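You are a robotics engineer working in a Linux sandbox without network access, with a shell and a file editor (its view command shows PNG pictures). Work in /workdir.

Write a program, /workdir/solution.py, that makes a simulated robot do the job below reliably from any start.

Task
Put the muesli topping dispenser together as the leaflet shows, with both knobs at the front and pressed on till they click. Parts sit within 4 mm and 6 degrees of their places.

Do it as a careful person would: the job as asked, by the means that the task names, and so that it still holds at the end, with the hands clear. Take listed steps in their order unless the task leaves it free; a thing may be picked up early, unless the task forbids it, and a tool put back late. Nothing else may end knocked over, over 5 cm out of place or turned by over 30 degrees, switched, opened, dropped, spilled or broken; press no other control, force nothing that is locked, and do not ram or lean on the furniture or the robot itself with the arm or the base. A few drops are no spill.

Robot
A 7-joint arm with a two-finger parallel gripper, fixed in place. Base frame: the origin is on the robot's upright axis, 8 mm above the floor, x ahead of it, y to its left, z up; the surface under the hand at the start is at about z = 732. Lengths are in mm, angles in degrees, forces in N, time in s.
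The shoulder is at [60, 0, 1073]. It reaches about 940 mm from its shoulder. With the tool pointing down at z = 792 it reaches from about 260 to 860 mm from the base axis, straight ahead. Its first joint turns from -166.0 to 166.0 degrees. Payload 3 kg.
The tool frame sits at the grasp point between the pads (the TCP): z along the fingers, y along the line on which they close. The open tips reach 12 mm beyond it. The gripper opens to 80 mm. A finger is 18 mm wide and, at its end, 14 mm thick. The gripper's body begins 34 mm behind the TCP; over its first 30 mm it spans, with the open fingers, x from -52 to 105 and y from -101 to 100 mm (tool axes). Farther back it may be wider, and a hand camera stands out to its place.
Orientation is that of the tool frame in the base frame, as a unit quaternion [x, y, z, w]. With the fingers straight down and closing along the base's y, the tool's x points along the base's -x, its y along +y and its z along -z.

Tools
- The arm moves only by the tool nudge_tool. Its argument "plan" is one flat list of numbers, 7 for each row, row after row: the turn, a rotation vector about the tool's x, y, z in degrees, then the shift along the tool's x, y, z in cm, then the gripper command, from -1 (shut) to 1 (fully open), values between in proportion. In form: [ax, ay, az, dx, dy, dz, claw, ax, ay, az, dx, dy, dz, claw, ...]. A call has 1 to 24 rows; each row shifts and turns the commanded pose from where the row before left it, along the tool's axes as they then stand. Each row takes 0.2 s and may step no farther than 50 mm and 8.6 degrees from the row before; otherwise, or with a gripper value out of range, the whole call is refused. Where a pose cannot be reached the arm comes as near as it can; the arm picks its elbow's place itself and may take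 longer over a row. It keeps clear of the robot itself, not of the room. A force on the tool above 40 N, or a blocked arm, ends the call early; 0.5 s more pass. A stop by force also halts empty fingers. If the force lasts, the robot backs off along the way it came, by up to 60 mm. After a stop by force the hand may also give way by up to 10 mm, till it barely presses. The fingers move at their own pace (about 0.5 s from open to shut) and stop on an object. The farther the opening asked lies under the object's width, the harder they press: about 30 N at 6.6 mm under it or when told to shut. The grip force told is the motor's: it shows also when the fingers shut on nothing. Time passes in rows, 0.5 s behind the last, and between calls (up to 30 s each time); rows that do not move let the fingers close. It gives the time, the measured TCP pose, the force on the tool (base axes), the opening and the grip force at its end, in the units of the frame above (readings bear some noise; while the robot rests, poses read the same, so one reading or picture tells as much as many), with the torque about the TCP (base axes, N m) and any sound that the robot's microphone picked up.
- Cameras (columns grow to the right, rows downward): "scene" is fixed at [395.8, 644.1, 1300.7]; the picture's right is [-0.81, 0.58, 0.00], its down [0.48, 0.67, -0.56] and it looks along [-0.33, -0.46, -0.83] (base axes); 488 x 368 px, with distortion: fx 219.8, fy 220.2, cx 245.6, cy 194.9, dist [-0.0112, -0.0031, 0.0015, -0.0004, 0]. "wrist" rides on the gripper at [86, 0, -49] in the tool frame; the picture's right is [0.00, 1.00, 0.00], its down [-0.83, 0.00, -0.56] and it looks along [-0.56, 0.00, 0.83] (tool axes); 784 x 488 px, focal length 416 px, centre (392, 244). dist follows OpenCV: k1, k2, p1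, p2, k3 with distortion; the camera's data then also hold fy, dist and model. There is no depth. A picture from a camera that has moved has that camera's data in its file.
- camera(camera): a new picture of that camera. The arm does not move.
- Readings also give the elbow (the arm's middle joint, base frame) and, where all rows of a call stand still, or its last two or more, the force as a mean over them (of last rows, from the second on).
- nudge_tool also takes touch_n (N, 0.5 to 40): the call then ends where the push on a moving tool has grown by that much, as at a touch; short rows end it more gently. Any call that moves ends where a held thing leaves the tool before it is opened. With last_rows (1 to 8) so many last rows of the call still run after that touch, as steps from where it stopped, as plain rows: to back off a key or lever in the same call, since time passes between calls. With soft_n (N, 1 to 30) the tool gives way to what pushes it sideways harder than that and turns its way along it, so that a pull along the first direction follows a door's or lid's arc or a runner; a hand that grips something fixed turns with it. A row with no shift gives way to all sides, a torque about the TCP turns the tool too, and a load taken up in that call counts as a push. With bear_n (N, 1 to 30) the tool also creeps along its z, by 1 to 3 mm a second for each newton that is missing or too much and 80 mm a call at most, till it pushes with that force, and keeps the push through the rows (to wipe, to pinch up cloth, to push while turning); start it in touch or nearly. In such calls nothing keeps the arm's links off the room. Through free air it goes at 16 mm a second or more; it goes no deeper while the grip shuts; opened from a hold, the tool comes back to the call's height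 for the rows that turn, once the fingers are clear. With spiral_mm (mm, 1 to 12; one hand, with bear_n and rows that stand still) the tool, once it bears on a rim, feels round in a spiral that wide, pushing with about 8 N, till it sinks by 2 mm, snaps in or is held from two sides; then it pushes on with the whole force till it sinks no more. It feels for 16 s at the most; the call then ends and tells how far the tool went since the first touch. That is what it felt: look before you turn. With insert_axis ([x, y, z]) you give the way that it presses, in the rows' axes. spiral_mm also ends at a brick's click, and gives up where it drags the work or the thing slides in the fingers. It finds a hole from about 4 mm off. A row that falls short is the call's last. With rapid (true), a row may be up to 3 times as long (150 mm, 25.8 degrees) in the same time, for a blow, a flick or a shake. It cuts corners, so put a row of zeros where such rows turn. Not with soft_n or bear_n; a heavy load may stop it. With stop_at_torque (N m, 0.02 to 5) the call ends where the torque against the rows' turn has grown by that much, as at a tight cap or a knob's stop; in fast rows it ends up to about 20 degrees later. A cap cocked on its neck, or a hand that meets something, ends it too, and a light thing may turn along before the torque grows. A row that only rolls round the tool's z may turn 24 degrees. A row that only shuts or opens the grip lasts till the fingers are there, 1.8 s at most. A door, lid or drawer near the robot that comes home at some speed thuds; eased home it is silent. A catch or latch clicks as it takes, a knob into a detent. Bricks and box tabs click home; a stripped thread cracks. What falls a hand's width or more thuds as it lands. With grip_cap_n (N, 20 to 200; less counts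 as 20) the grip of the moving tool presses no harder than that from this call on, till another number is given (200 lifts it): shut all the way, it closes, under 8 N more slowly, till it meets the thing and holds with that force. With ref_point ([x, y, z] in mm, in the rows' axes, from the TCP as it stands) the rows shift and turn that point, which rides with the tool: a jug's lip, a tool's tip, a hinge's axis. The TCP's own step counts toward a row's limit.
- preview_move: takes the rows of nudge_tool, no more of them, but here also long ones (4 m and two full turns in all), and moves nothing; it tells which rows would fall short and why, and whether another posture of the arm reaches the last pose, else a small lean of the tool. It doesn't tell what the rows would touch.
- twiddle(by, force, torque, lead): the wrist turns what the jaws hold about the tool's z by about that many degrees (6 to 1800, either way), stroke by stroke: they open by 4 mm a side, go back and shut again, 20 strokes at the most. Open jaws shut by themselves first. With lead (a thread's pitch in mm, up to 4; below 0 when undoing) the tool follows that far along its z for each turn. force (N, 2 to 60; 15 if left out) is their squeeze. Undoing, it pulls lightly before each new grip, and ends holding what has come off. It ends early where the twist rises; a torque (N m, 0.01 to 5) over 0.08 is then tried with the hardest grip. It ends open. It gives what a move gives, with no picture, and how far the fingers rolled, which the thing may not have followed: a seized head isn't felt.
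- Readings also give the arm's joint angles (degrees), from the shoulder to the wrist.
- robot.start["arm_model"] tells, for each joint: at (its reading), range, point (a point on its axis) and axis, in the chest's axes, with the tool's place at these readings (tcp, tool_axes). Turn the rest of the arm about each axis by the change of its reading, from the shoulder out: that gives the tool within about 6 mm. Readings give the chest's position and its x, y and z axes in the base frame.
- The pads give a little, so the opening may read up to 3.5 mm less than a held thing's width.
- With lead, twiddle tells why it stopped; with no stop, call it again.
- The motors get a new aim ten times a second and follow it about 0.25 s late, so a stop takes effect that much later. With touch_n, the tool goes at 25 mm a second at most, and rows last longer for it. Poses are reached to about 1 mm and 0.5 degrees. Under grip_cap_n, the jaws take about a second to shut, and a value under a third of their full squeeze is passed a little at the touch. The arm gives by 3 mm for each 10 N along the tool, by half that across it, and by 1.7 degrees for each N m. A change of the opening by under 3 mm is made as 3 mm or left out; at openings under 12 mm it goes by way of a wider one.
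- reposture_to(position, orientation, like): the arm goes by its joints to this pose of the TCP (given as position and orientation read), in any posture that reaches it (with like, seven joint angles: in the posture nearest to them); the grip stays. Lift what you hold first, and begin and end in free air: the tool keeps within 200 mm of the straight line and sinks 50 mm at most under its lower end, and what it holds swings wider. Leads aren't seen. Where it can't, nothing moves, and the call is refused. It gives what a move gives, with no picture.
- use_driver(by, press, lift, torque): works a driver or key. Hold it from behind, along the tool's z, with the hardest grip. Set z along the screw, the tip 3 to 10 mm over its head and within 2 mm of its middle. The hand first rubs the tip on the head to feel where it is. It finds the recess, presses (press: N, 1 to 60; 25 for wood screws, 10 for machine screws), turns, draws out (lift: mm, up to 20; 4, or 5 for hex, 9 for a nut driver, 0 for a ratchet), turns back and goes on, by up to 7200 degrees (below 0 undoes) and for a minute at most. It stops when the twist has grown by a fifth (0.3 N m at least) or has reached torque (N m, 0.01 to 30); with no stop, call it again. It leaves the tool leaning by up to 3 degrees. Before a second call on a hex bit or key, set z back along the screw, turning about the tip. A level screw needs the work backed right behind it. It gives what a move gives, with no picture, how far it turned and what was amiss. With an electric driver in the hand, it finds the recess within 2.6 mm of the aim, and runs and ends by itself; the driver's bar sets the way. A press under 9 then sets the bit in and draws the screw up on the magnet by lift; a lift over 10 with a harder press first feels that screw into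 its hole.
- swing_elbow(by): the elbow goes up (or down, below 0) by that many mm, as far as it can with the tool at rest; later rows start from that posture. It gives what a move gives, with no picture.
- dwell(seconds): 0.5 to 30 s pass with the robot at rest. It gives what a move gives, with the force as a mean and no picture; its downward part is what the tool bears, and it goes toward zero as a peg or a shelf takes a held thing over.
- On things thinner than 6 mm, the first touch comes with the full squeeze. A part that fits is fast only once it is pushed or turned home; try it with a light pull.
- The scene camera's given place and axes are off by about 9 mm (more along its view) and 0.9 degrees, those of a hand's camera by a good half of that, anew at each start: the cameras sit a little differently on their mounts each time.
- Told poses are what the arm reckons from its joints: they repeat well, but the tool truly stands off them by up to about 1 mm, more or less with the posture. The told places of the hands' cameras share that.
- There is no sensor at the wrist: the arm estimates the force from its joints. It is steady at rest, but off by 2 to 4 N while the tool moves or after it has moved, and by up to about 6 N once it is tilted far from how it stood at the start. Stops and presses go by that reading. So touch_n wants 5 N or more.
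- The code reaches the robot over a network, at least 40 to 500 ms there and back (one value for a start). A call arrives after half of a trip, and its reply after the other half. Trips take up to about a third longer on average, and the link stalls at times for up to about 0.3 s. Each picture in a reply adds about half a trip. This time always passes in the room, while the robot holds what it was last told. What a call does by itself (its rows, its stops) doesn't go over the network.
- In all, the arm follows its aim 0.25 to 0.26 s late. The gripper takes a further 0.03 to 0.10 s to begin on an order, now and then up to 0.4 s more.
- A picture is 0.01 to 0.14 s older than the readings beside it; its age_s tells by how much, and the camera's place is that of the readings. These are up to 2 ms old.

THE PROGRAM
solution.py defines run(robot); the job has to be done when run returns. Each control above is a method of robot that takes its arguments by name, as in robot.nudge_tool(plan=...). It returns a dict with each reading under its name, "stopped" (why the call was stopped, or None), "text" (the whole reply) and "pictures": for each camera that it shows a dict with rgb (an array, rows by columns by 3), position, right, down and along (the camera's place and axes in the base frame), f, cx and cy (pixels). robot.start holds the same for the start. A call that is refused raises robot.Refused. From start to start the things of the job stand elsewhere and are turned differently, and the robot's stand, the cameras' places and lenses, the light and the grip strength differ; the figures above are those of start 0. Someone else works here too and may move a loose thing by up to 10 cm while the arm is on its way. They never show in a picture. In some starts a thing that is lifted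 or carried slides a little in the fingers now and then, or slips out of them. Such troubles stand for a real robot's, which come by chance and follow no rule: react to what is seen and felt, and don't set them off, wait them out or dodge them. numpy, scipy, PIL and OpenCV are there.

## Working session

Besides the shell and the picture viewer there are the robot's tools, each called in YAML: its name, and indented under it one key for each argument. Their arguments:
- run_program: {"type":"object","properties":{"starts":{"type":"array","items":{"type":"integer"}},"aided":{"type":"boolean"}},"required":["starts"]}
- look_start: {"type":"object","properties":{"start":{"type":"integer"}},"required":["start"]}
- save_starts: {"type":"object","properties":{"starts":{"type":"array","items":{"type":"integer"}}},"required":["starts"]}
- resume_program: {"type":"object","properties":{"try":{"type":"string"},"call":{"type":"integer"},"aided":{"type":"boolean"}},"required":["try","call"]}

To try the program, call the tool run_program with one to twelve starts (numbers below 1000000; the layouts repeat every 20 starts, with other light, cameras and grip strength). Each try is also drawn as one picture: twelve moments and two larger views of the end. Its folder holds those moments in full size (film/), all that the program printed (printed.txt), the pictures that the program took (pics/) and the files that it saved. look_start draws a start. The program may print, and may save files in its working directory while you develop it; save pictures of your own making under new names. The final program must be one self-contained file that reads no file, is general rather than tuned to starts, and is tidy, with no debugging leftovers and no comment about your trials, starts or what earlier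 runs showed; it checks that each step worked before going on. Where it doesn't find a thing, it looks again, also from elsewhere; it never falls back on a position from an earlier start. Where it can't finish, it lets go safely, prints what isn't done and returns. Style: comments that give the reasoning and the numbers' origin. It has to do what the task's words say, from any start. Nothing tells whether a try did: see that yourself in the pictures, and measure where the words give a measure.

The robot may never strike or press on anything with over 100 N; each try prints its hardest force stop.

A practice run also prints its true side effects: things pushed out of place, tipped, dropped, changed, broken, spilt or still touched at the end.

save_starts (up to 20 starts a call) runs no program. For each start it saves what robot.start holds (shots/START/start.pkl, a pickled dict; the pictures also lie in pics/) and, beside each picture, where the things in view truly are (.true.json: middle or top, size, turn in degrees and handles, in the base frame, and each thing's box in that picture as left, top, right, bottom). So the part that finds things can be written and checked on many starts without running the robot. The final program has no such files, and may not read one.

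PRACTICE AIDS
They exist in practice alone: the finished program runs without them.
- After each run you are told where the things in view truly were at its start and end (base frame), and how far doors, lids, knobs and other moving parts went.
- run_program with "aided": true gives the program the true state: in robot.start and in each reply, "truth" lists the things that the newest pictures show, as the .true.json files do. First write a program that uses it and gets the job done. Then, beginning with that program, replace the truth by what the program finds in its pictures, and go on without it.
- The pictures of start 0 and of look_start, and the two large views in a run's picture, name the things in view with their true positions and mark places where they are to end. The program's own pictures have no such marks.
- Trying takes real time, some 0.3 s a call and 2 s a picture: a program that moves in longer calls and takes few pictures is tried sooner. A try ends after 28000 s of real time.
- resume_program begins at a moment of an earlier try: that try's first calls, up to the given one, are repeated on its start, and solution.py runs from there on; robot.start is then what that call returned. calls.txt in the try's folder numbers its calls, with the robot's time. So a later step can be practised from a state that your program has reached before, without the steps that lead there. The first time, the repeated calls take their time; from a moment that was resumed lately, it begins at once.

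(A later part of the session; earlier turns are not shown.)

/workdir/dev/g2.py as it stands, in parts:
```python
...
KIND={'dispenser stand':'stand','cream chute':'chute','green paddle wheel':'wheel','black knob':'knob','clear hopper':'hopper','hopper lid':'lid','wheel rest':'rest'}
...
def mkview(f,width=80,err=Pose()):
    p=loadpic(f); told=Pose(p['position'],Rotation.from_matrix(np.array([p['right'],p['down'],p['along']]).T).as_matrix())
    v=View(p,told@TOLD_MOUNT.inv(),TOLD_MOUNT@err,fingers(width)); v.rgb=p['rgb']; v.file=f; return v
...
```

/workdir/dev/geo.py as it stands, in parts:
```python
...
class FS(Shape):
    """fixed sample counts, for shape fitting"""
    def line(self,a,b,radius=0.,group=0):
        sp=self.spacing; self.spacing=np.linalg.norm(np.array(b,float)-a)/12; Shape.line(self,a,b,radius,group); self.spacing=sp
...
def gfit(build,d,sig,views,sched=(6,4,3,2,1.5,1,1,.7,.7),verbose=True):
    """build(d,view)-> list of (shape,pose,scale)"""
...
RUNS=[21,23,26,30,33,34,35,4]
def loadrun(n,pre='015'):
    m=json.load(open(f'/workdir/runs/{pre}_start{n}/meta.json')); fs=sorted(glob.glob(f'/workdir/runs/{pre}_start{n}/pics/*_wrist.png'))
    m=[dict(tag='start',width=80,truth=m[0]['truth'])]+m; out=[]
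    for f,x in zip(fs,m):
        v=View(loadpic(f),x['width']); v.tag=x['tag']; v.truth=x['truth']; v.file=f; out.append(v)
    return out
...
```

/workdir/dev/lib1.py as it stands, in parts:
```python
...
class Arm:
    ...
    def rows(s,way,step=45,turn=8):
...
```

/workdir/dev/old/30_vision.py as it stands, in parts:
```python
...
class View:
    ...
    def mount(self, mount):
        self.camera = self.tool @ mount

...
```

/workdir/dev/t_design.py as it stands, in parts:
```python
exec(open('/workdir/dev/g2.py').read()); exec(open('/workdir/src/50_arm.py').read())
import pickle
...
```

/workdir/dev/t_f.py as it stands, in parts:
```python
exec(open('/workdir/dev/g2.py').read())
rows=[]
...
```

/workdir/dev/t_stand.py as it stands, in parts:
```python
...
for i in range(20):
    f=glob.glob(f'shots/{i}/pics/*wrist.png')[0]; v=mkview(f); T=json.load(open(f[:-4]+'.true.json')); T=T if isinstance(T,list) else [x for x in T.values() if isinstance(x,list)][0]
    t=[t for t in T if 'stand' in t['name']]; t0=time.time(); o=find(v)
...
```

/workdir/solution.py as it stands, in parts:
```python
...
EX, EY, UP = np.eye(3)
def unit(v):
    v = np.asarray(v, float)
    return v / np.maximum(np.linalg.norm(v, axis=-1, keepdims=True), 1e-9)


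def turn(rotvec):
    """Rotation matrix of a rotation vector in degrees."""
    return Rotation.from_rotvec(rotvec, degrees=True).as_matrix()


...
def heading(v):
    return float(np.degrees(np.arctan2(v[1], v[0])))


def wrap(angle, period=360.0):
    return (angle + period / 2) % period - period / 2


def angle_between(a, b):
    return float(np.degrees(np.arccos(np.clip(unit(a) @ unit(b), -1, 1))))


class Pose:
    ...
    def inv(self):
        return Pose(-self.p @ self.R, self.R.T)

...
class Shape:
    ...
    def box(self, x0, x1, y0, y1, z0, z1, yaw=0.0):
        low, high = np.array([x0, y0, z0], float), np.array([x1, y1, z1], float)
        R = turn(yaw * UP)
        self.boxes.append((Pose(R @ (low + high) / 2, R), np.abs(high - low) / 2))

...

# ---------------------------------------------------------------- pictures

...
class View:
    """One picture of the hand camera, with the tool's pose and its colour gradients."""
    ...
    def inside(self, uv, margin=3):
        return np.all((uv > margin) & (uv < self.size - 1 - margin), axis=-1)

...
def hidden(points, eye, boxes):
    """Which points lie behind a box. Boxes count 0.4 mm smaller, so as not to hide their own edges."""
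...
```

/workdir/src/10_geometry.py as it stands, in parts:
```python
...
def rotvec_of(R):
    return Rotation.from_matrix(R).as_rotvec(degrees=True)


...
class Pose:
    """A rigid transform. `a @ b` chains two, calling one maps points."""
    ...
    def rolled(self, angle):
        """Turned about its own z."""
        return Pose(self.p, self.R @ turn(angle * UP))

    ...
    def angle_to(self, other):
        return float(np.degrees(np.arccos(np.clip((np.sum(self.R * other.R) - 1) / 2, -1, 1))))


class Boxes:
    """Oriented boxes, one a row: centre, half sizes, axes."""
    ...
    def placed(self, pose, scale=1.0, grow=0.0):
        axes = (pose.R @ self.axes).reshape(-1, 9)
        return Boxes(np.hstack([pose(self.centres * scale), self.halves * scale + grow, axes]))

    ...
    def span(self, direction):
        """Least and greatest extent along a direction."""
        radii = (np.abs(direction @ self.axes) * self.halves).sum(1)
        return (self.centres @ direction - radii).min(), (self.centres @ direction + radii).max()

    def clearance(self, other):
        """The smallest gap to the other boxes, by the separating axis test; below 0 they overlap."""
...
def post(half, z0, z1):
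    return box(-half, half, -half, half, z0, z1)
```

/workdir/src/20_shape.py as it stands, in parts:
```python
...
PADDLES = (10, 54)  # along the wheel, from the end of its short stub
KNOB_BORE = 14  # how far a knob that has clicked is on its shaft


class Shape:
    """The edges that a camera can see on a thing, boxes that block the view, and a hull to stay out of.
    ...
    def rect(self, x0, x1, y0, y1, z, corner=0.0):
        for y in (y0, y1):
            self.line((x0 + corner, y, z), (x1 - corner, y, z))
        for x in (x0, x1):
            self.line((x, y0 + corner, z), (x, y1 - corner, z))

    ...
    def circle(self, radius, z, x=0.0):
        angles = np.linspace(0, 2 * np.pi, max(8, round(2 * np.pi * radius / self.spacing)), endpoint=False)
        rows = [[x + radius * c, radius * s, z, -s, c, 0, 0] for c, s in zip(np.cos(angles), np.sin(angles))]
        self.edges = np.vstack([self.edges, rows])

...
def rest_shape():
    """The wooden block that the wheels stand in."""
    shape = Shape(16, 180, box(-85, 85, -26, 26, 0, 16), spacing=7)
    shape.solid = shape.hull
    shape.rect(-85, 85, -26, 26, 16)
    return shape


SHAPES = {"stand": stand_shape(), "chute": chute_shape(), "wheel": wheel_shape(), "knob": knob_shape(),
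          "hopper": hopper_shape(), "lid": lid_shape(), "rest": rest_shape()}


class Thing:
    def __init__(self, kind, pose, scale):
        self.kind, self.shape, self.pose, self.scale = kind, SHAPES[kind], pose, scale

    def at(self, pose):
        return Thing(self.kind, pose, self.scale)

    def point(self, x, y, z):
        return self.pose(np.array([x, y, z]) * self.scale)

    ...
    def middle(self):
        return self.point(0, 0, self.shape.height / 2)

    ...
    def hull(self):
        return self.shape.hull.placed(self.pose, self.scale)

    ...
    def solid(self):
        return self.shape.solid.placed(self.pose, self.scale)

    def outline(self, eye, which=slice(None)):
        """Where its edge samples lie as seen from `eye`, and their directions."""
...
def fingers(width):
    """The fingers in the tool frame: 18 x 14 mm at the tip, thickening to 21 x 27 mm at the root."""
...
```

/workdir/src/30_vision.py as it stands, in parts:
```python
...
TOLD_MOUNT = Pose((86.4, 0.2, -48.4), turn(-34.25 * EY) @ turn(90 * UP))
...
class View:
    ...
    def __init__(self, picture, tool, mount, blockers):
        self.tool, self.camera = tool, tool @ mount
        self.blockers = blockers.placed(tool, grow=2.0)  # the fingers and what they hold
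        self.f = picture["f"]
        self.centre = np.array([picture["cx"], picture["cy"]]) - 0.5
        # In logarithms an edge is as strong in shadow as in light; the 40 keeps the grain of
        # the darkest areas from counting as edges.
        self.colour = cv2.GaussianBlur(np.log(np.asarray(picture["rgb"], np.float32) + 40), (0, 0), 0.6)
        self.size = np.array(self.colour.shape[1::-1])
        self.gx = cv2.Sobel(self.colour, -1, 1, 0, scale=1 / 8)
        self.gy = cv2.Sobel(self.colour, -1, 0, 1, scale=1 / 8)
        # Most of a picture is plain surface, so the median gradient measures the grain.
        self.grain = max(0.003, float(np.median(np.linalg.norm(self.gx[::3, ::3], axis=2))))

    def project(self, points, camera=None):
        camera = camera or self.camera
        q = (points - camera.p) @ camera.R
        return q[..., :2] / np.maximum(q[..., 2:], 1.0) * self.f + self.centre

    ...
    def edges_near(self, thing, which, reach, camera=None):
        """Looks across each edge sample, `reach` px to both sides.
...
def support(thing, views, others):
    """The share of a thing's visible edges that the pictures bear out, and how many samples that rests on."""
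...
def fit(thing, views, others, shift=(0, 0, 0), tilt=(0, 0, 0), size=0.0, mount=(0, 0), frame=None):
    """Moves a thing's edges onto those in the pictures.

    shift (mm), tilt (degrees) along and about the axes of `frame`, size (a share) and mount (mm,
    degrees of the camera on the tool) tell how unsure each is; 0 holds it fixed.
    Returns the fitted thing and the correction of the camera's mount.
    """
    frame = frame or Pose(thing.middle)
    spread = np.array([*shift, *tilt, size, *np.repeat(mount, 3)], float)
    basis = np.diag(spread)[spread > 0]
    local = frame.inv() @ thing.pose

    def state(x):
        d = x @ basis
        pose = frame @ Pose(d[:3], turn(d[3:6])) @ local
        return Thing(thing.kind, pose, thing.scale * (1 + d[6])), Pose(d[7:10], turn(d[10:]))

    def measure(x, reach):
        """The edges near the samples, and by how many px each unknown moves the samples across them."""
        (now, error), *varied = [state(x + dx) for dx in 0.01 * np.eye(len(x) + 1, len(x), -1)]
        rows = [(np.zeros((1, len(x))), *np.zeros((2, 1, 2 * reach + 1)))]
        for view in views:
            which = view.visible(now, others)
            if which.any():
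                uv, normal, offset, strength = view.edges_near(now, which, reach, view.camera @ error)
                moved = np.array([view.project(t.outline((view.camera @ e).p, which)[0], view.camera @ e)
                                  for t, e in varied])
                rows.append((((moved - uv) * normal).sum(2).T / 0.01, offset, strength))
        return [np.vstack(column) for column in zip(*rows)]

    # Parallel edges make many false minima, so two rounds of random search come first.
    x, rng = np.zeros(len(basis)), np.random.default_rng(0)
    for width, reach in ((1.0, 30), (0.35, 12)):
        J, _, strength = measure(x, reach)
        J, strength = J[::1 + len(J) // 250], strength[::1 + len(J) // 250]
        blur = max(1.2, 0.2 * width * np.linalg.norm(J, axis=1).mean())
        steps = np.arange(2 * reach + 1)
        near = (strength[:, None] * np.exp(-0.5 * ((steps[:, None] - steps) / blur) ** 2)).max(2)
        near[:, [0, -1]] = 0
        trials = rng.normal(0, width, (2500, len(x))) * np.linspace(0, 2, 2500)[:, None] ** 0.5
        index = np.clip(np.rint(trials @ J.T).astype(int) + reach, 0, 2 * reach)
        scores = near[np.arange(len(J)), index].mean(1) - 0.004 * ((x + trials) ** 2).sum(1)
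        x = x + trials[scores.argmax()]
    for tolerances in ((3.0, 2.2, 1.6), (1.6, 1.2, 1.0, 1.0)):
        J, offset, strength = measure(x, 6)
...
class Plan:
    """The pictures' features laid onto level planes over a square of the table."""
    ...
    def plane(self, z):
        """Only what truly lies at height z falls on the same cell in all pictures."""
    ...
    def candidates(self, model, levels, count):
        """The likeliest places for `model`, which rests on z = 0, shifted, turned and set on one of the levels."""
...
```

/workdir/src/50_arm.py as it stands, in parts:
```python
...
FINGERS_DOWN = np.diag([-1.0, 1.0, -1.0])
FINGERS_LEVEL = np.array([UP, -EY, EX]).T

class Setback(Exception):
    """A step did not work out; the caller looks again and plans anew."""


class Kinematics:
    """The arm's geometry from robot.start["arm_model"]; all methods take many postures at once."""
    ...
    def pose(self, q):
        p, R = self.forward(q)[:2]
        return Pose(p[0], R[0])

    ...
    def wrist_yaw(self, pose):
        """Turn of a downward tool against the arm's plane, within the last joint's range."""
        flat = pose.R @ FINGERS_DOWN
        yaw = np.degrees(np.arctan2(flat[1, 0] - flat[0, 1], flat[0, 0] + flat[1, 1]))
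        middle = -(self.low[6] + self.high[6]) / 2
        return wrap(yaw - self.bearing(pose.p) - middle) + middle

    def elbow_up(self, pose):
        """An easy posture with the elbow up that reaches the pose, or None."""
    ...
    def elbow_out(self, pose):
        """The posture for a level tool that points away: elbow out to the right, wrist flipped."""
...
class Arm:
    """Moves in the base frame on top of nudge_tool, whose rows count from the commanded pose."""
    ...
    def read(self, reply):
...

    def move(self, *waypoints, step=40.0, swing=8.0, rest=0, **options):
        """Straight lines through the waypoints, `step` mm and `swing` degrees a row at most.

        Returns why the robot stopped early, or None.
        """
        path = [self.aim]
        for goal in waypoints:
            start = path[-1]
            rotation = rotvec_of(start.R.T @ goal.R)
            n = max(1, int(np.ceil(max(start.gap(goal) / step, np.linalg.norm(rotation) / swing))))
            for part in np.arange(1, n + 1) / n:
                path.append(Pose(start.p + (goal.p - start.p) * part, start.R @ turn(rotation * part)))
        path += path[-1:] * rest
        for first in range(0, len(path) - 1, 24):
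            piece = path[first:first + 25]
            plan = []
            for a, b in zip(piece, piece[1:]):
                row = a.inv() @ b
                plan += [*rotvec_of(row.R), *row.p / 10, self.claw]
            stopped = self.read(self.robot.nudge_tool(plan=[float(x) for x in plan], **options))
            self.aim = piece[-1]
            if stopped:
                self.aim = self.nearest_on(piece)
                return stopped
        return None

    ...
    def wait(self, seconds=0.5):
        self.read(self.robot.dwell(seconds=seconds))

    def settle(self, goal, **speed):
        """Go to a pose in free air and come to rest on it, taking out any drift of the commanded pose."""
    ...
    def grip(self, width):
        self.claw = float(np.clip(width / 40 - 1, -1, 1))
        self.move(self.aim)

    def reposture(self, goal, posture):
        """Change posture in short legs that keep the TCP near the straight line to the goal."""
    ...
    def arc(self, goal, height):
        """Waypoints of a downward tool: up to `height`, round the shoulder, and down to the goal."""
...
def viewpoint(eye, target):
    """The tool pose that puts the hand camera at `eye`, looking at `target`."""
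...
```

View /tmp/a.png

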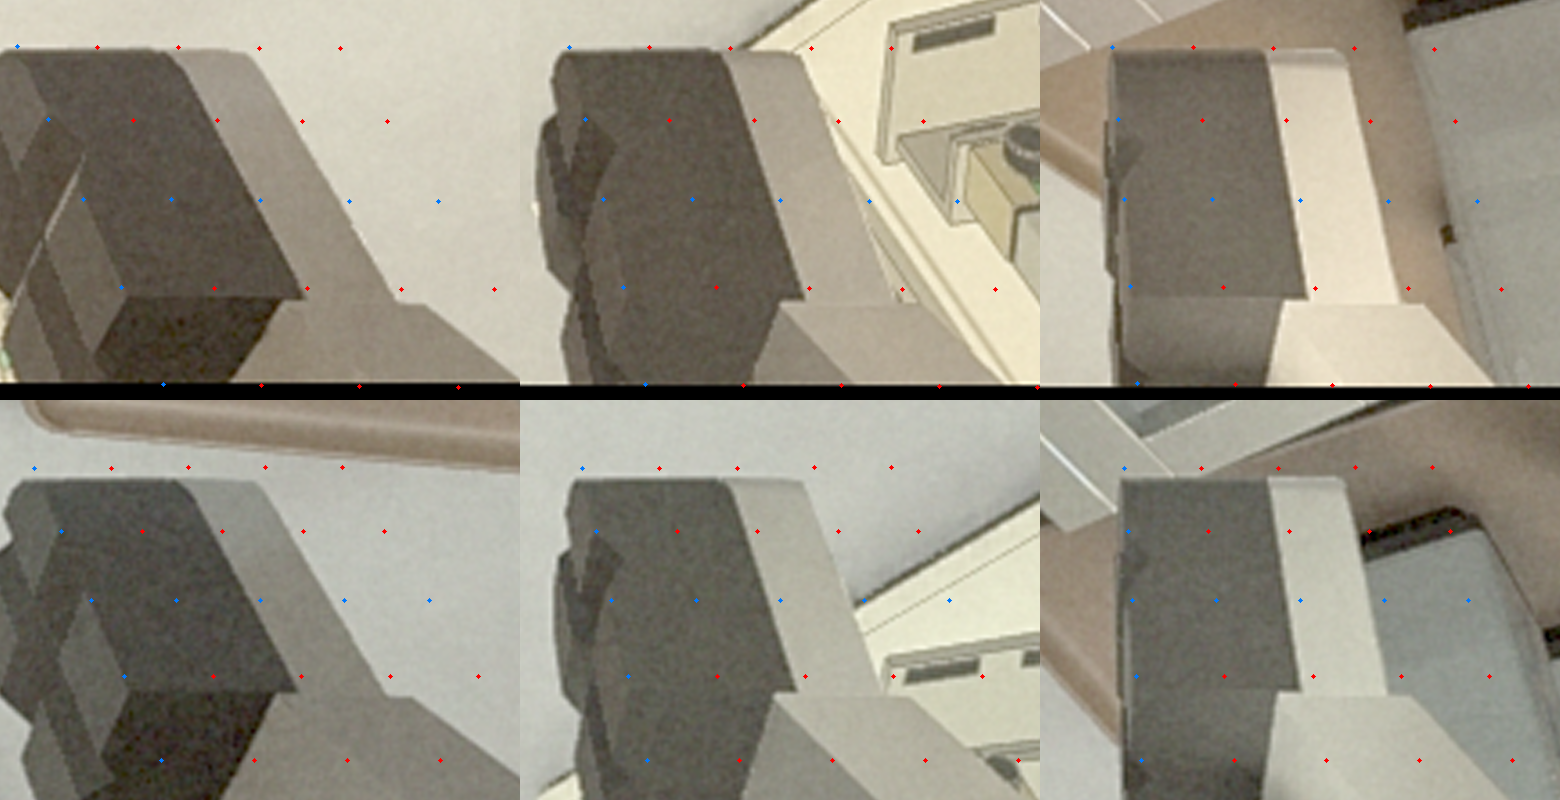

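```bash
cd /workdir && cat > dev/fit_f.py <<'EOF'
exec(open('/workdir/dev/geo.py').read())
def pads(d):
    s=FS(1)
    for k in (-1,1):
        s.line((9,k*d['yb'],-5),(9,k*d['yb'],8)); s.line((9,k*d['yo'],-5),(9,k*d['yo'],8)); s.line((9,k*41,d['zt']),(9,k*52,d['zt'])); s.line((9,k*41.5,d['zr']),(9,k*48,d['zr']))
    return [(s,lambda v:v.tool@Pose((0,d['dy'],0)),1)]
R=[]
for n in RUNS:
    V=[v for v in loadrun(n) if v.width>79][:10]; c=json.load(open(f'dev/calb{n}.json'))
    d={**c,'yb':49.5,'yo':54.3,'zt':9.6,'zr':-5.8,'dy':0}
    d=gfit(pads,d,dict(yb=1,yo=1,zt=1,zr=1,dy=1),V,(4,3,2,1,1,.7)   ,False); R.append([d[k] for k in 'yb yo zt zr dy'.split()]); print(n,np.array(R[-1]),np.mean([v.width for v in V]).round(2),np.mean([x[1].mean() for v in V for x in v.dbg]).round(2))
print(np.mean(R,0),np.std(R,0))
EOF
python3 dev/fit_f.py
```

```text
21 [49.59 54.41  9.7  -5.53 -0.19] 79.91 0.88
23 [49.45 54.32  9.87 -5.22  0.16] 80.0 0.84
26 [49.55 54.41  9.63 -5.63 -0.91] 80.09 0.78
30 [49.47 54.29  9.28 -5.88 -0.22] 80.09 0.89
33 [49.59 54.44  9.11 -5.85 -0.47] 79.91 0.82
34 [49.24 54.06  9.7  -5.44 -0.37] 80.09 0.87
35 [49.11 53.98 10.12 -4.89 -0.33] 79.64 0.79
4 [49.49 54.4   9.41 -5.71 -0.51] 79.91 0.83
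[49.44 54.29  9.6  -5.52 -0.35] [0.16 0.16 0.31 0.31 0.29]
```

```bash
cd /workdir && python3 - <<'EOF'
import re
s=open('src/20_shape.py').read()
s=s.replace('''    shape.rect(-85, 85, -26, 26, 16)
    return shape
''','''    shape.rect(-85, 85, -26, 26, 16)
    for side in (-1, 1):
        shape.circle(5, 16, side * REST_HOLE_X)
    return shape


def pads_shape():
    """The faces that the fully open fingers turn to the camera, in the tool frame."""
    shape = Shape(0, 360, Boxes(), spacing=1)
    for side in (-1, 1):
        for y in (49.45, 54.3):  # the black pad's back and the finger's back
            shape.line((9, side * y, -5), (9, side * y, 8))
        shape.line((9, side * 41, 9.6), (9, side * 52, 9.6))
        shape.line((9, side * 41.5, -5.5), (9, side * 48, -5.5))
    return shape
''').replace('"rest": rest_shape()}','"rest": rest_shape(), "pads": pads_shape()}').replace("on its shaft\n","on its shaft\nREST_HOLE_X, REST_HOLE_FLOOR = 52, 6  # the two holes in the wheels' wooden rest\n")
open('src/20_shape.py','w').write(s)
s=open('src/30_vision.py').read()
s=s.replace('''        self.tool, self.camera = tool, tool @ mount
''','''        self.tool, self.mount, self.camera = tool, mount, tool @ mount
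''')
s=s.replace('''                uv, normal, offset, strength = view.edges_near(now, which, reach, view.camera @ error)
                moved = np.array([view.project(t.outline((view.camera @ e).p, which)[0], view.camera @ e)
                                  for t, e in varied])
''','''                camera, *cameras = [view.tool @ error @ view.mount for error in errors]
                uv, normal, offset, strength = view.edges_near(now, which, reach, camera)
                moved = np.array([view.project(t.outline(c.p, which)[0], c) for t, c in zip(varied, cameras)])
''').replace('''        (now, error), *varied = [state(x + dx) for dx in 0.01 * np.eye(len(x) + 1, len(x), -1)]
''','''        (now, *varied), errors = zip(*[state(x + dx) for dx in 0.01 * np.eye(len(x) + 1, len(x), -1)])
''').replace('''    for width, reach in ((1.0, 30), (0.35, 12)):
        J, _, strength = measure(x, reach)
        J, strength = J[::1 + len(J) // 250], strength[::1 + len(J) // 250]
        blur = max(1.2, 0.2 * width * np.linalg.norm(J, axis=1).mean())
''','''    doubt = np.linalg.norm(measure(x, 1)[0], axis=1).mean()  # in px
    for width in (1.0, 0.35):
        reach, blur = int(np.clip(3 * width * doubt, 6, 70)), max(1.2, 0.2 * width * doubt)
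        J, _, strength = measure(x, reach)
        J, strength = J[::1 + len(J) // 250], strength[::1 + len(J) // 250]
''').replace("the correction of the camera's mount.","the correction of the camera's mount, in the tool frame.")
open('src/30_vision.py','w').write(s)
EOF
cat > dev/t_cal.py <<'EOF'
exec(open('/workdir/dev/g2.py').read())
for n in RUNS:
    V,st0,err0=loadrun(n,False); t0=time.time(); M0=TOLD_MOUNT@err0
    sv=[V[i] for i in (3,4,5)]; pv=[V[0],V[3],V[7]]
    for v in pv: v.keep=v.tool,v.blockers; v.tool=Pose(); v.camera=TOLD_MOUNT; v.blockers=Boxes()
    p=fit(Thing('pads',Pose(),1),pv,Boxes(),(5,5,5))[0]; p=fit(p,pv,Boxes(),(.5,.5,.5),(.5,.5,.5))[0]; sp=support(p,pv,Boxes())
    for v in pv: v.tool,v.blockers=v.keep
    M=TOLD_MOUNT.moved(-p.pose.p)
    for v in V: v.mount=M; v.camera=v.tool@M
    v=[v for v in V[1:3] if any('stand' in t['name'] for t in v.truth)][0]
    st=Plan([v],st0.pose.p,250,3.).candidates(Thing('stand',Pose(),1.05 if st0.scale>1 else .95),[738],1)[0]; st=fit(st,[v],Boxes(),(4,4,10),(0,0,2),.03)[0]
    st=fit(st,sv[:1],Boxes(),(4,4,10),(0,0,1),.02)[0]
    st=fit(st,sv,Boxes(),(3,3,5),(0,0,1),.02)[0]
    st,e=fit(st,sv+[v],Boxes(),(1,1,1),(0,0,.3),.005,(.1,.5)); M=e@M
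    for v in V: v.mount=M; v.camera=v.tool@M
    print(n,'%.1fs'%(time.time()-t0),'pads %.2f/%d'%sp,st.pose.p-st0.pose.p,round(st.scale/st0.scale,4),M.p-M0.p,rotvec_of(M.R@M0.R.T),'%.2f'%support(st,sv,Boxes())[0])
    r=[t for v in V for t in v.truth if 'rest' in t['name']][0]; print('     ',[ (np.linalg.norm(np.subtract(t['centre'],r['centre'])[:2])/st0.scale).round(1) for t in V[13].truth if 'paddle' in t['name']],np.array(r['size'])/st0.scale,round(st0.scale,3))
o=[]
for i in range(20):
    v=mkview(glob.glob(f'shots/{i}/pics/*wrist.png')[0]); v.tool=Pose(); v.camera=TOLD_MOUNT; v.blockers=Boxes()
    p=fit(Thing('pads',Pose(),1),[v],Boxes(),(5,5,5))[0]; p=fit(p,[v],Boxes(),(.5,.5,.5),(.5,.5,.5))[0]; o.append('%.2f %s'%(support(p,[v],Boxes())[0],p.pose.p.round()))
print(o)
EOF
OMP_NUM_THREADS=1 python3 dev/t_cal.py
```

```text
21 0.3s pads 0.91/258 [-0.03 -0.08  0.47] 0.9981 [ 2.79 -2.45  0.36] [ 0.45 -0.18  0.14] 0.88
      [np.float64(55.3), np.float64(52.5)] [169.43  52.35  16.18] 1.051
23 0.2s pads 0.91/258 [-0.03  0.02  0.36] 0.9994 [ 0.1  -1.14  0.25] [ 0.74  0.13 -0.16] 0.87
      [np.float64(93.6), np.float64(52.1)] [170.35  52.5   16.07] 0.933
26 0.2s pads 0.94/258 [-0.06 -0.    0.82] 0.9979 [-0.99 -2.03  4.78] [ 0.01 -0.06  0.31] 0.89
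      [np.float64(51.0), np.float64(52.3)] [169.62  52.12  16.11] 1.055
30 0.3s pads 0.91/258 [-0.01 -0.03 -0.18] 1.0006 [ 4.49 -0.71 -3.9 ] [0.25 0.46 0.04] 0.88
      [np.float64(52.2), np.float64(62.3)] [169.59  52.34  15.7 ] 0.955
33 0.2s pads 0.90/258 [ 0.06 -0.04  0.25] 0.9988 [-1.    0.12 -6.57] [0.11 0.07 0.27] 0.88
      [np.float64(51.8), np.float64(51.7)] [170.63  51.61  15.8 ] 0.949
34 0.3s pads 0.92/258 [-0.05 -0.03 -0.25] 1.0032 [-3.49 -5.45  4.98] [ 0.01 -0.28  0.35] 0.88
      [np.float64(52.1), np.float64(73.2)] [170.08  51.72  15.91] 1.005
35 0.3s pads 0.90/258 [-0.09  0.11  0.28] 1.0014 [ 0.09 -4.53 -0.76] [ 0.24  0.21 -0.21] 0.85
      [np.float64(51.7), np.float64(51.7)] [169.87  52.12  16.41] 1.036
4 0.3s pads 0.50/258 [-9.34  1.76 -2.18] 1.0387 [ 2.17  1.06 -2.  ] [-0.17  1.04  0.42] 0.47
      [np.float64(53.0), np.float64(51.6)] [170.16  51.96  16.3 ] 0.981
['0.88 [-3. -3. -0.]', '0.85 [-6. -0.  3.]', '0.82 [-9. -1.  5.]', '0.89 [-1. -1.  3.]', '0.49 [-3. -1.  0.]', '0.94 [-4.  4.  4.]', '0.61 [-1. -3.  9.]', '0.79 [-4.  3.  2.]', '0.91 [-8.  1.  5.]', '0.66 [-3.  5.  1.]', '0.62 [ 4. -5.  3.]', '0.89 [ 7.  0. -0.]', '0.89 [ 3.  2. -1.]', '0.93 [7. 0. 1.]', '0.87 [3. 2. 0.]', '0.67 [ 0.  1. -1.]', '0.80 [ 8.  4. -6.]', '0.70 [ 0. -2.  4.]', '0.93 [-1.  3.  3.]', '0.78 [-2. -2. -1.]']
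```

```bash
cd /workdir && python3 - <<'EOF'
s=open('dev/t_cal.py').read()
s=s.replace("for n in RUNS:","""def pads(pv):
    c=[fit(Thing('pads',Pose(p),1),pv,Boxes(),(3,3,3))[0] for p in itertools.product((-7,0,7),repeat=3)]
    p=max(c,key=lambda t:np.prod(support(t,pv,Boxes())))
    return fit(p,pv,Boxes(),(.5,.5,.5),(.5,.5,.5))[0]
for n in RUNS:""",1)
s=s.replace("p=fit(Thing('pads',Pose(),1),pv,Boxes(),(5,5,5))[0]; p=fit(p,pv,Boxes(),(.5,.5,.5),(.5,.5,.5))[0]","p=pads(pv)").replace("p=fit(Thing('pads',Pose(),1),[v],Boxes(),(5,5,5))[0]; p=fit(p,[v],Boxes(),(.5,.5,.5),(.5,.5,.5))[0]","p=pads([v])").replace("M0=TOLD_MOUNT@err0","M0=TOLD_MOUNT@loadrun(n)[2]")
s='\n'.join(l for l in s.split('\n') if "'rest' in" not in l)
open('dev/t_cal.py','w').write(s)
EOF
OMP_NUM_THREADS=1 python3 dev/t_cal.py
```

```text
21 1.4s pads 0.91/258 [-0.03 -0.08  0.47] 0.9981 [-0.22  0.2  -0.01] [0.02 0.01 0.07] 0.88
23 1.3s pads 0.91/258 [-0.03  0.02  0.36] 0.9994 [ 0.08 -0.29 -0.41] [ 0.   -0.   -0.12] 0.87
26 1.3s pads 0.94/258 [-0.06 -0.    0.82] 0.9979 [-0.22  0.64  0.14] [ 0.1  -0.03  0.12] 0.89
30 1.2s pads 0.91/258 [-0.01 -0.03 -0.18] 1.0006 [-0.1   0.12  0.26] [0.01 0.02 0.01] 0.88
33 1.1s pads 0.90/258 [ 0.06 -0.04  0.25] 0.9988 [-0.18  0.42  0.7 ] [ 0.05 -0.07  0.12] 0.88
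34 1.1s pads 0.92/258 [-0.05 -0.03 -0.25] 1.0032 [ 0.43  0.23 -0.35] [ 0.   -0.03  0.14] 0.88
35 1.2s pads 0.90/258 [-0.09  0.11  0.28] 1.0014 [ 0.38  0.02 -1.05] [ 0.01  0.04 -0.05] 0.85
4 1.1s pads 0.92/258 [-0.21 -0.03  1.05] 0.9977 [-0.26 -0.04  0.32] [ 0.09 -0.07 -0.16] 0.88
['0.88 [-3. -3. -0.]', '0.85 [-6. -0.  3.]', '0.82 [-9. -1.  5.]', '0.89 [-1. -1.  3.]', '0.88 [ 7.  7. -7.]', '0.94 [-4.  4.  4.]', '0.83 [-5. -5. 12.]', '0.78 [-4.  3.  2.]', '0.91 [-8.  1.  5.]', '0.81 [ 1.  8. -2.]', '0.89 [-4. -1.  9.]', '0.89 [ 7.  0. -0.]', '0.89 [ 3.  2. -1.]', '0.93 [7. 0. 1.]', '0.87 [3. 2. 0.]', '0.88 [ 4. -1. -3.]', '0.88 [ 8.  4. -5.]', '0.88 [-3. -5.  7.]', '0.93 [-1.  3.  3.]', '0.78 [-2. -2. -1.]']
```

```bash
cd /workdir && cat > src/40_scene.py <<'EOF'
# ---------------------------------------------------------------- what stands where

LEFT, RIGHT = -1, 1
# The leaflet's steps 2 to 6. Within a step the bay farther from that part's tray comes first,
# so that nothing is carried over a part just fitted.
STEPS = [("chute", RIGHT), ("chute", LEFT), ("wheel", LEFT), ("wheel", RIGHT), ("knob", LEFT), ("knob", RIGHT),
         ("hopper", RIGHT), ("hopper", LEFT), ("lid", LEFT), ("lid", RIGHT)]
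KIT = {"chute": 2, "wheel": 2, "knob": 2, "hopper": 2, "lid": 2, "rest": 1}
# For each part: what bears it, and where on that its foot belongs.
SEATS = {"chute": ("stand", (BAY_X, BAY_Y, SHELF_TOP - SPOUT)),
         "wheel": ("chute", (0, np.mean(PADDLES), AXLE_HEIGHT)),
         "knob": ("wheel", (0, 0, SHAPES["wheel"].height - KNOB_BORE)),
         "hopper": ("chute", (0, 0, SHAPES["chute"].height - COLLAR)),
         "lid": ("hopper", (0, 0, SHAPES["hopper"].height - PLUG))}
# How a part may come to lie after a fall, as turns from upright.
FALLEN = {"chute": (90 * EX, 90 * EY, 180 * EX), "wheel": (90 * EX,), "knob": (90 * EX, 180 * EX),
          "hopper": (90 * EX, 180 * EX), "lid": (138 * EX, 180 * EX), "rest": ()}
# Pictures bear out 0.6 to 0.9 of the edges of a thing that is there, and up to 0.4 by chance.
FOUND, STILL_THERE = 0.55, 0.45


class Setback(Exception):
    """A step did not work out; the job looks again and plans anew."""


def misfit(part, seat):
    """How far a part is from a seat, in mm at its middle and in degrees."""
    distance = float(np.linalg.norm(part.middle - part.at(seat).middle))
    if part.kind in ("wheel", "knob"):  # these turn freely on their axis
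        return distance, angle_between(part.pose.R[:, 2], seat.R[:, 2])
    return distance, min(part.pose.angle_to(seat.rolled(a)) for a in range(0, 360, part.shape.period))


class Scene:
    """The stand, the parts in their seats, the loose ones, and the one in the hand."""

    def __init__(self, stand):
        self.stand = stand
        self.seated = {}  # by step
        self.loose = []
        self.held = None  # its pose is in the tool frame
        self.doubts = []  # places where a thing has gone missing
        self.bare = []  # places on the table or a tray where there is room for a part

    @property
    def table(self):
        return self.stand.pose.p[2]

    def things(self):
        return [self.stand, *self.seated.values(), *self.loose]

    def solids(self, but=None):
        return sum((t.solid for t in self.things() if t is not but), Boxes())

    def hulls(self, but=None):
        # The slab stands for the table with the trays' floors, which are 4 mm thick.
        return sum((t.hull for t in self.things() if t is not but), post(2000, self.table - 50, self.table + 4))

    def missing(self, kind):
        return KIT[kind] - sum(t.kind == kind for t in [*self.things(), self.held] if t)

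    def bearer(self, step):
        kind = SEATS[step[0]][0]
        return self.stand if kind == "stand" else self.seated.get((kind, step[1]))

    def seat(self, step):
        """Where a step's part belongs: on its bearer as that really sits, and square to the stand."""
        kind, bay = step
        x, y, z = SEATS[kind][1]
        R = self.stand.pose.R
        return Pose(self.bearer(step).point(bay * x, y, z), R @ turn(90 * EX) if kind in ("wheel", "knob") else R)

    def forget(self, thing):
        self.loose = [t for t in self.loose if t is not thing]
        self.seated = {step: t for step, t in self.seated.items() if t is not thing}

    def lose(self, thing):
        self.forget(thing)
        self.doubts.append(thing.middle)

    def follow(self, thing, views):
        """Updates a thing's pose. True if the last picture shows it, False if it is gone, None if hidden."""
        others = self.solids(but=thing)
        if support(thing, views[-1:], others)[1] < 0.12 * len(thing.shape.edges):
            return None
        roll = {"wheel": 15, "knob": 0, "stand": 1}.get(thing.kind, 2)
        lean = 0 if thing is self.stand else 0.5
        fitted = fit(thing, views, others, (2, 2, 2), (lean, lean, roll), frame=Pose(thing.middle, thing.pose.R))[0]
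        if support(fitted, views[-1:], others)[0] < STILL_THERE:
            return False
        thing.pose = fitted.pose
        return True

    def move_stand(self, pose, before):
        self.stand.pose = pose
        for part in self.seated.values():
            part.pose = pose @ before.inv() @ part.pose

    def check_seats(self, views):
        """Measures the stand and every part on it. False if the stand itself is gone."""
        before = self.stand.pose
        if self.follow(self.stand, views) is False:
            return False
        self.move_stand(self.stand.pose, before)
        for step in STEPS:
            part = self.seated.get(step)
            if part and (not self.bearer(step) or self.follow(part, views) is False or not self.sits(part, step)):
                self.lose(part)
        return True

    def sits(self, part, step):
        """Stricter than the task's 4 mm and 6 degrees. A wheel has 2.5 mm of end play either way."""
        distance, angle = misfit(part, self.seat(step))
        return distance < (3.6 if part.kind == "wheel" else 2.8) and angle < 4

    def check_loose(self, view):
        """Notes loose things that are in plain view and no longer where they were."""
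        for thing in list(self.loose):
            near = np.linalg.norm(thing.middle - view.camera.p) < 450
            share, count = support(thing, [view], self.solids(but=thing))
            if near and share < 0.25 and count > 0.3 * len(thing.shape.edges) and not self.follow(thing, [view]):
                self.lose(thing)

    def search(self, views, centre, fallen):
        """Looks for all missing parts within 230 mm of `centre`, upright or, if asked, also fallen."""
        plan, scale = Plan(views, centre, 280), self.stand.scale
        # Table or tray; the stand's plate or a hole in the rest; the rest's top; a seat; the shelf.
        levels = self.table + np.array([2, 11, 20, (SHELF_TOP - SPOUT) * scale, SHELF_TOP * scale])
        candidates = []
        for kind in filter(self.missing, KIT):
            for attitude in (0 * UP, *(FALLEN[kind] if fallen else ())):
                model = Thing(kind, Pose(R=turn(attitude)), scale)
                model.pose.p -= (*model.middle[:2], model.solid.span(UP)[0] if attitude.any() else 0)
                tilt = (3, 3, 4) if attitude.any() else (0, 0, {"wheel": 20, "knob": 0}.get(kind, 4))
                candidates += [fit(c, views, self.solids(), (2, 2, 5), tilt)[0] for c in plan.candidates(model, levels, 5)]
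        while candidates:  # best first, since each find hides part of the others and takes up room
            others = self.solids()
            scores = [support(c, views, others) for c in candidates]
            scores = [share * min(1, count / (0.5 * len(c.shape.edges))) for c, (share, count) in zip(candidates, scores)]
            best = candidates.pop(int(np.argmax(scores)))
            if max(scores) < FOUND:
                break
            room = sum((t.solid for t in self.things() if {t.kind, best.kind} != {"wheel", "rest"}), Boxes())
            if self.missing(best.kind) and best.solid.clearance(room) > -2:
                self.add(best)
        self.note_bare_places(plan)

    def add(self, part):
        for step in STEPS:
            if step[0] == part.kind and step not in self.seated and self.bearer(step) and self.sits(part, step):
                self.seated[step] = part.at(self.seat(step))
                return
        self.loose.append(part)

    def note_bare_places(self, plan):
        """Edge-free squares of 90 mm. Only near parts, so that the floor beyond the table doesn't count."""
        clutter = cv2.blur(plan.plane(self.table)[:HEADINGS].max(0), (45, 45))
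        for cell in np.argwhere(clutter[::10, ::10] < 25) * 10:
            place = np.array([*plan.corner + plan.cell * cell, self.table])
            seen = sum(view.inside(view.project(place), 60) for view in plan.views) >= 2
            if seen and any(np.linalg.norm((t.middle - place)[:2]) < 130 for t in self.loose):
                self.bare.append(place)


EOF
python3 - <<'EOF'
s=open('/workdir/src/50_arm.py').read()
s=s.replace('''class Setback(Exception):
    """A step did not work out; the caller looks again and plans anew."""
''','''def is_level(tool):
    return abs(tool.R[2, 2]) < 0.4
''')
open('/workdir/src/50_arm.py','w').write(s)
EOF
cat > src/55_grasp.py <<'EOF'
# ---------------------------------------------------------------- grasps


class Grasp:
    """A tool pose in a part's frame, with the part's width there and a cost that ranks it."""

    def __init__(self, pose, width, cost):
        self.pose, self.width, self.cost = pose, width, cost
        self.opening = min(80.0, width + 14)


def grasps_of(part):
    """All ways to take a part between two of its sides: any pitch about the closing line, a few places."""
    # Rows: width, closing directions, places of the TCP as (sideways, height), best first. The tips
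    # reach 12 mm past the TCP, which limits the depth on shaft, knob and button.
    table = {"chute": [(56, (90, 270), [(0, 66), (0, 71), (12, 68), (-12, 68), (12, 34), (-12, 34), (0, 28)]),
                       (56, (0, 180), [(18, 67), (-18, 67), (18, 34), (-18, 34)])],  # beside the slots
             "wheel": [(8, range(30, 360, 60), [(0, 74), (3, 72), (-3, 72)])],
             "knob": [(30, range(0, 360, 30), [(0, 17), (6, 14), (-6, 14), (0, 5)])],
             "hopper": [(56, range(0, 360, 90), [(0, 102), (12, 104), (-12, 104), (12, 22), (-12, 22), (0, 20)])],
             "lid": [(18, range(0, 360, 15), [(0, 26), (0, 30)]), (56, range(0, 360, 90), [(0, 6), (16, 8), (-16, 8)])]}
    grasps = []
    for row, (width, yaws, places) in enumerate(table[part.kind]):
        for yaw, pitch in itertools.product(yaws, range(-180, 180, 10)):
            R = turn(yaw * UP) @ FINGERS_DOWN @ turn(pitch * EY)
            _, closing, along = (part.pose.R @ R)[2]
            if along < -0.63 and abs(closing) < 0.4:  # from above, leaning by 50 degrees at most
                for rank, (x, z) in enumerate(places):
                    p = turn(yaw * UP) @ (x, 0, z) * part.scale
                    cost = abs(pitch) / 15 + rank / 3 + row + 5 * abs(closing)
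                    grasps.append(Grasp(Pose(p, R), width * part.scale, cost))
    return grasps


def way_out(tool):
    """Upwards, as far as that is along the pads' faces."""
    closing = tool.R[:, 1]
    return unit(UP - closing * closing[2])


class Planner:
    """Chooses grasps and places that the arm reaches and at which the hand touches nothing else."""

    def __init__(self, kin, scene):
        self.kin, self.scene = kin, scene

    def free(self, tool, opening, but=None):
        around, everything = self.scene.hulls(but), self.scene.hulls()
        for rise in (0, 30):
            pose = tool.moved(rise * way_out(tool))
            if fingers(opening).placed(pose).clearance(around) < 1.5 or HAND.placed(pose).clearance(everything) < 3:
                return False
        return True

    def reachable(self, tool):
        if is_level(tool):  # that posture leaves the joints about 15 degrees to spare
            return tool.angle_to(self.gate()) < 10
        return tool.R[2, 2] < -0.55 and all(self.kin.elbow_up(tool.moved(z * UP)) is not None for z in (0, 80))

    def gate(self):
        """Where the level tool comes and goes: in front of the stand and well above the chutes."""
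        return self.scene.stand.pose @ Pose((0, -110, 210), turn(90 * UP) @ FINGERS_LEVEL)

    def tool_at(self, seat, held, opening, but=None):
        """The best tool pose that brings a held part into a seat, turned any way that looks the same, or None."""
        tools = [seat.rolled(a) @ held.pose.inv() for a in range(0, 360, held.shape.period)]
        for tool in sorted(tools, key=lambda t: abs(self.kin.wrist_yaw(t))):
            if self.reachable(tool) and self.free(tool, opening, but):
                return tool
        return None

    def grasp(self, part, seat=None):
        """The best grasp of a loose part; with a seat, one that also serves to fit it there."""
        def cost(grasp):
            return grasp.cost + abs(self.kin.wrist_yaw(part.pose @ grasp.pose)) / 70

        for grasp in sorted(grasps_of(part), key=cost):
            tool, held = part.pose @ grasp.pose, part.at(grasp.pose.inv())
            if self.free(tool, grasp.opening, part) and self.reachable(tool):
                if seat is None or self.tool_at(seat, held, grasp.opening, part):
                    return grasp
        return None

    def parking(self, held, opening):
        """A tool pose that sets the held part down out of the way, as nearly upright as the hand allows."""
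        scene = self.scene
        for rest in (t for t in scene.loose if t.kind == "rest" and held.kind == "wheel"):
            for side in (LEFT, RIGHT):
                hole = Pose(rest.point(side * REST_HOLE_X, 0, REST_HOLE_FLOOR))
                tool = self.tool_at(hole, held, opening)
                if tool and held.at(hole).hull.clearance(scene.hulls(but=rest)) > 2:
                    return tool
        # The level hand works in front of the stand, so that area stays empty.
        taken = sum((t.hull for t in scene.things()), box(-180, 180, -400, 0, 0, 200).placed(scene.stand.pose))
        room = [post(1, 0, 100).placed(Pose(place)).clearance(taken) for place in scene.bare]
        places = [scene.bare[i] for i in np.argsort(room)[::-1][:40:4] if room[i] > 55]
        axis = held.pose.R[:, 2]
        upright = wrap(180 - np.degrees(np.arctan2(axis[0], axis[2])))  # the tool's lean that would right it
        for most, place, yaw in itertools.product((55, 45, 35, 25), places, (0, -45, 45, -90, 90, 180)):
            R = turn((self.kin.bearing(place) + yaw) * UP) @ FINGERS_DOWN @ turn(np.clip(upright, -most, most) * EY)
            touching = -held.at(Pose(R=R) @ held.pose).hull.span(UP)[0]
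            height = max(touching, 8 - (HAND + fingers(opening)).placed(Pose(R=R)).span(UP)[0])
            tool = Pose(place + height * UP - (R @ held.middle) * (1, 1, 0), R)
            if height - touching < 15 and self.free(tool, opening) and self.reachable(tool):
                return tool
        return None


EOF
cat > src/60_job.py <<'EOF'
# ---------------------------------------------------------------- the job

TOLD_TABLE = 732  # only the level of the first search; the stand's pictures give the true height
TOUCH = 9  # N; the force reading is off by up to 6 N
# How far a part travels from its first possible contact until it is home.
ENTRY = {"chute": SPOUT, "wheel": 72 - AXLE_HEIGHT + 17.5, "knob": KNOB_BORE, "hopper": COLLAR, "lid": PLUG}
# Forces on a knob in N, (along the shaft, down). The loose stand slides at 12 N or more, and
# bearing down adds about half of that force to its hold. The sum stays under the arm's 40 N.
PRESSES = ((9, 3), (12, 7), (15, 11), (18, 16), (20, 20), (23, 24), (25, 25), (28, 22), (31, 17))


class Job:
    def __init__(self, robot):
        self.robot, self.arm = robot, Arm(robot)
        self.mount = TOLD_MOUNT
        self.scene = self.planner = None
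        self.grasp = None  # of the held part
        self.stand_lost = True

    # ------------------------------------------------------------ looking

    def picture(self):
        reply = self.robot.camera(camera="wrist")
        self.arm.read(reply)
        return reply["pictures"]["wrist"]

    def look(self):
        """A new view, in which the held part is measured and the loose ones are checked."""
        view = View(self.picture(), self.arm.pose, self.mount, fingers(self.arm.width))
        if self.scene:
            if self.scene.held:
                self.measure_held(view)
            self.scene.check_loose(view)
        return view

    def feel_held(self):
        """Raises if the fingers have closed on air, 3.5 mm being the pads' give."""
        held = self.scene.held
        if held and self.arm.width < self.grasp.width - 4.5:
            self.scene.held = None
            self.scene.doubts.append(self.arm.pose(held.middle))
            raise Setback(f"the {held.kind} has slipped out")

    def measure_held(self, view):
        """The pads fix all but a slide along their faces and a turn about their closing line."""
        self.feel_held()
        held, others = self.scene.held, self.scene.solids()
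        part = held.at(view.tool @ held.pose)
        roll = {"wheel": 3, "lid": 1}.get(held.kind, 0.3)
        steady = fit(part, [view], others, (0.4, 0.4, 0.4), (0.3, 0.6, roll), frame=view.tool)[0]
        slid = fit(part, [view], others, (3, 0.3, 3), (0.3, 5, 2 * roll), frame=view.tool)[0]
        has_slid = support(slid, [view], others)[0] > support(steady, [view], others)[0] + 0.07
        part = slid if has_slid else steady
        held.pose = view.tool.inv() @ part.pose
        view.blockers += part.solid.placed(Pose(), grow=1.5)

    def look_from(self, eye, target):
        """A view from there or, where the arm can't go, from nearer to the robot."""
        towards_robot = self.arm.kin.shoulder + 450 * unit((eye - self.arm.kin.shoulder) * (1, 1, 0)) - eye
        for share in (0, 0.25, 0.5, 0.75, 1):
            goal = viewpoint(eye + share * towards_robot, target + share * towards_robot * (0.5, 0.5, 0))
            if self.arm.kin.elbow_up(goal) is not None:
                self.travel(goal)
                return self.look()
        raise Setback("a viewpoint is out of reach")

    def calibrate_on_pads(self, pictures):
        """The camera sits up to a centimetre off its told place; the open fingers in its view tell by how much."""
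        views, nothing = [View(p, Pose(), TOLD_MOUNT, Boxes()) for p in pictures], Boxes()
        tries = [fit(Thing("pads", Pose(p), 1), views, nothing, (3, 3, 3))[0]
                 for p in itertools.product((-7, 0, 7), repeat=3)]
        pads = max(tries, key=lambda t: np.prod(support(t, views, nothing)))
        pads = fit(pads, views, nothing, (0.5, 0.5, 0.5), (0.5, 0.5, 0.5))[0]
        self.mount = TOLD_MOUNT.moved(-pads.pose.p)

    def find_stand(self):
        """Sweeps the table until a picture shows the stand and a closer look bears that out."""
        arm, nothing = self.arm, Boxes()
        for bearing in (30, 55, 5, 80, -20, -50, 110, -80):
            p = arm.kin.shoulder + 420 * turn(bearing * UP) @ EX
            self.travel(Pose((*p[:2], TOLD_TABLE + 340), turn(bearing * UP) @ FINGERS_DOWN))
            if not self.scene:
                self.calibrate_on_pads([self.robot.start["pictures"]["wrist"], self.picture()])
            view = self.look()
            plan = Plan([view], p + 180 * turn(bearing * UP) @ EX, 480, cell=3.0)
            guesses = [fit(c, [view], nothing, (4, 4, 10), (0, 0, 2), 0.03)[0] for scale in (0.95, 1.05)
                       for c in plan.candidates(Thing("stand", Pose(), scale), [TOLD_TABLE + 6], 2)]
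            for stand in sorted(guesses, key=lambda t: support(t, [view], nothing))[-1:]:
                if support(stand, [view], self.load_on(stand))[0] > 0.62 and self.measure_stand(stand, view):
                    return
        raise Setback("the stand is not to be seen")

    def load_on(self, stand):
        """What would hide a stand there, if the fitted parts have come along with it."""
        if not self.scene:
            return Boxes()
        load = sum((part.solid for part in self.scene.seated.values()), Boxes())
        return load.placed(stand.pose @ self.scene.stand.pose.inv())

    def measure_stand(self, stand, far_view):
        """Three views from different sides give the stand's place, the kit's scale and the camera's tilt."""
        views = []
        for eye in ((-130, -110, 270), (0, -160, 270), (130, -110, 270)):
            eye = np.multiply(eye, 1.5 if self.scene else 1)  # later on there may be towers to clear
            views.append(self.look_from(stand.pose(eye), stand.middle))
            stand = fit(stand, views, self.load_on(stand), (4, 4, 8), (0, 0, 1), 0.02)[0]
        views.append(far_view)
        stand, error = fit(stand, views, self.load_on(stand), (1, 1, 1), (0, 0, 0.3), 0.005, (0.1, 0.5))
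        for view in views:
            view.camera = view.tool @ error @ self.mount
        if support(stand, views, self.load_on(stand))[0] < 0.68:
            return False
        if self.scene:
            self.scene.move_stand(stand.pose, self.scene.stand.pose)
        else:
            self.mount, self.scene = error @ self.mount, Scene(stand)
            self.planner = Planner(self.arm.kin, self.scene)
            for side in (RIGHT, LEFT):  # the trays flank the stand
                self.survey(stand.pose((300 * side, 0, 0)), fallen=False)
        self.stand_lost = False
        return True

    def survey(self, centre, fallen=True):
        """Looks at a place from three sides and brings the scene up to date there."""
        scene = self.scene
        centre = np.array([*centre[:2], scene.table + 30])
        frame = Pose(centre).rolled(self.arm.kin.bearing(centre))
        height = max(320, scene.hulls().span(UP)[1] - centre[2] + self.hang() + 90)
        views = [self.look_from(frame((x, y, height)), centre) for x, y in ((-180, -110), (-100, 0), (-180, 110))]
        scene.check_seats(views[::2] + views[1:2])
        for thing in list(scene.loose):
            if np.linalg.norm((thing.middle - centre)[:2]) < 150 and scene.follow(thing, views) is False:
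                scene.lose(thing)
        scene.search(views, centre, fallen)
        scene.doubts = [p for p in scene.doubts if np.linalg.norm((p - centre)[:2]) > 100 and any(map(scene.missing, KIT))]

    def hunt(self, kind):
        """Surveys the whole table, patch by patch, until a part of that kind turns up."""
        lacking = self.scene.missing(kind)
        for y, x in itertools.product((0, -220, 170), (0, 280, -280, 520, -520)):
            self.survey(self.scene.stand.pose((x, y, 0)))
            if self.scene.missing(kind) < lacking:
                return True
        return False

    def check_seats(self, views):
        """Raises unless everything is still as the scene has it."""
        self.stand_lost = not self.scene.check_seats(views)
        if self.stand_lost or self.scene.doubts:
            raise Setback("something is not where it was")

    # ------------------------------------------------------------ moving

    def hang(self):
        """How far the held part or the leaning hand may reach below the TCP."""
        held = self.scene and self.scene.held
        return max(40, held.hull.span(UP)[1] + 5) if held else 40

    def travel(self, goal):
        """To a pose in free air, over all things on the way, changing posture where the goal needs it."""
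        arm = self.arm
        if is_level(arm.aim) != is_level(goal):
            gate = self.planner.gate()
            perch = self.scene.stand.pose @ Pose((120, -100, 300), turn(90 * UP) @ FINGERS_DOWN)
            self.travel(perch if is_level(goal) else gate)
            if is_level(goal):
                arm.reposture(gate, arm.kin.elbow_out(gate))
            else:
                arm.reposture(perch, arm.kin.elbow_up(perch))
        if not is_level(goal):
            stopped = arm.move(*arm.arc(goal, self.safe_height(goal)))
            if stopped:
                raise Setback(stopped)
        arm.settle(goal, step=25)

    def safe_height(self, goal):
        """30 mm over all that stands within 190 mm of the way: 130 for the hand and 60 for the thing."""
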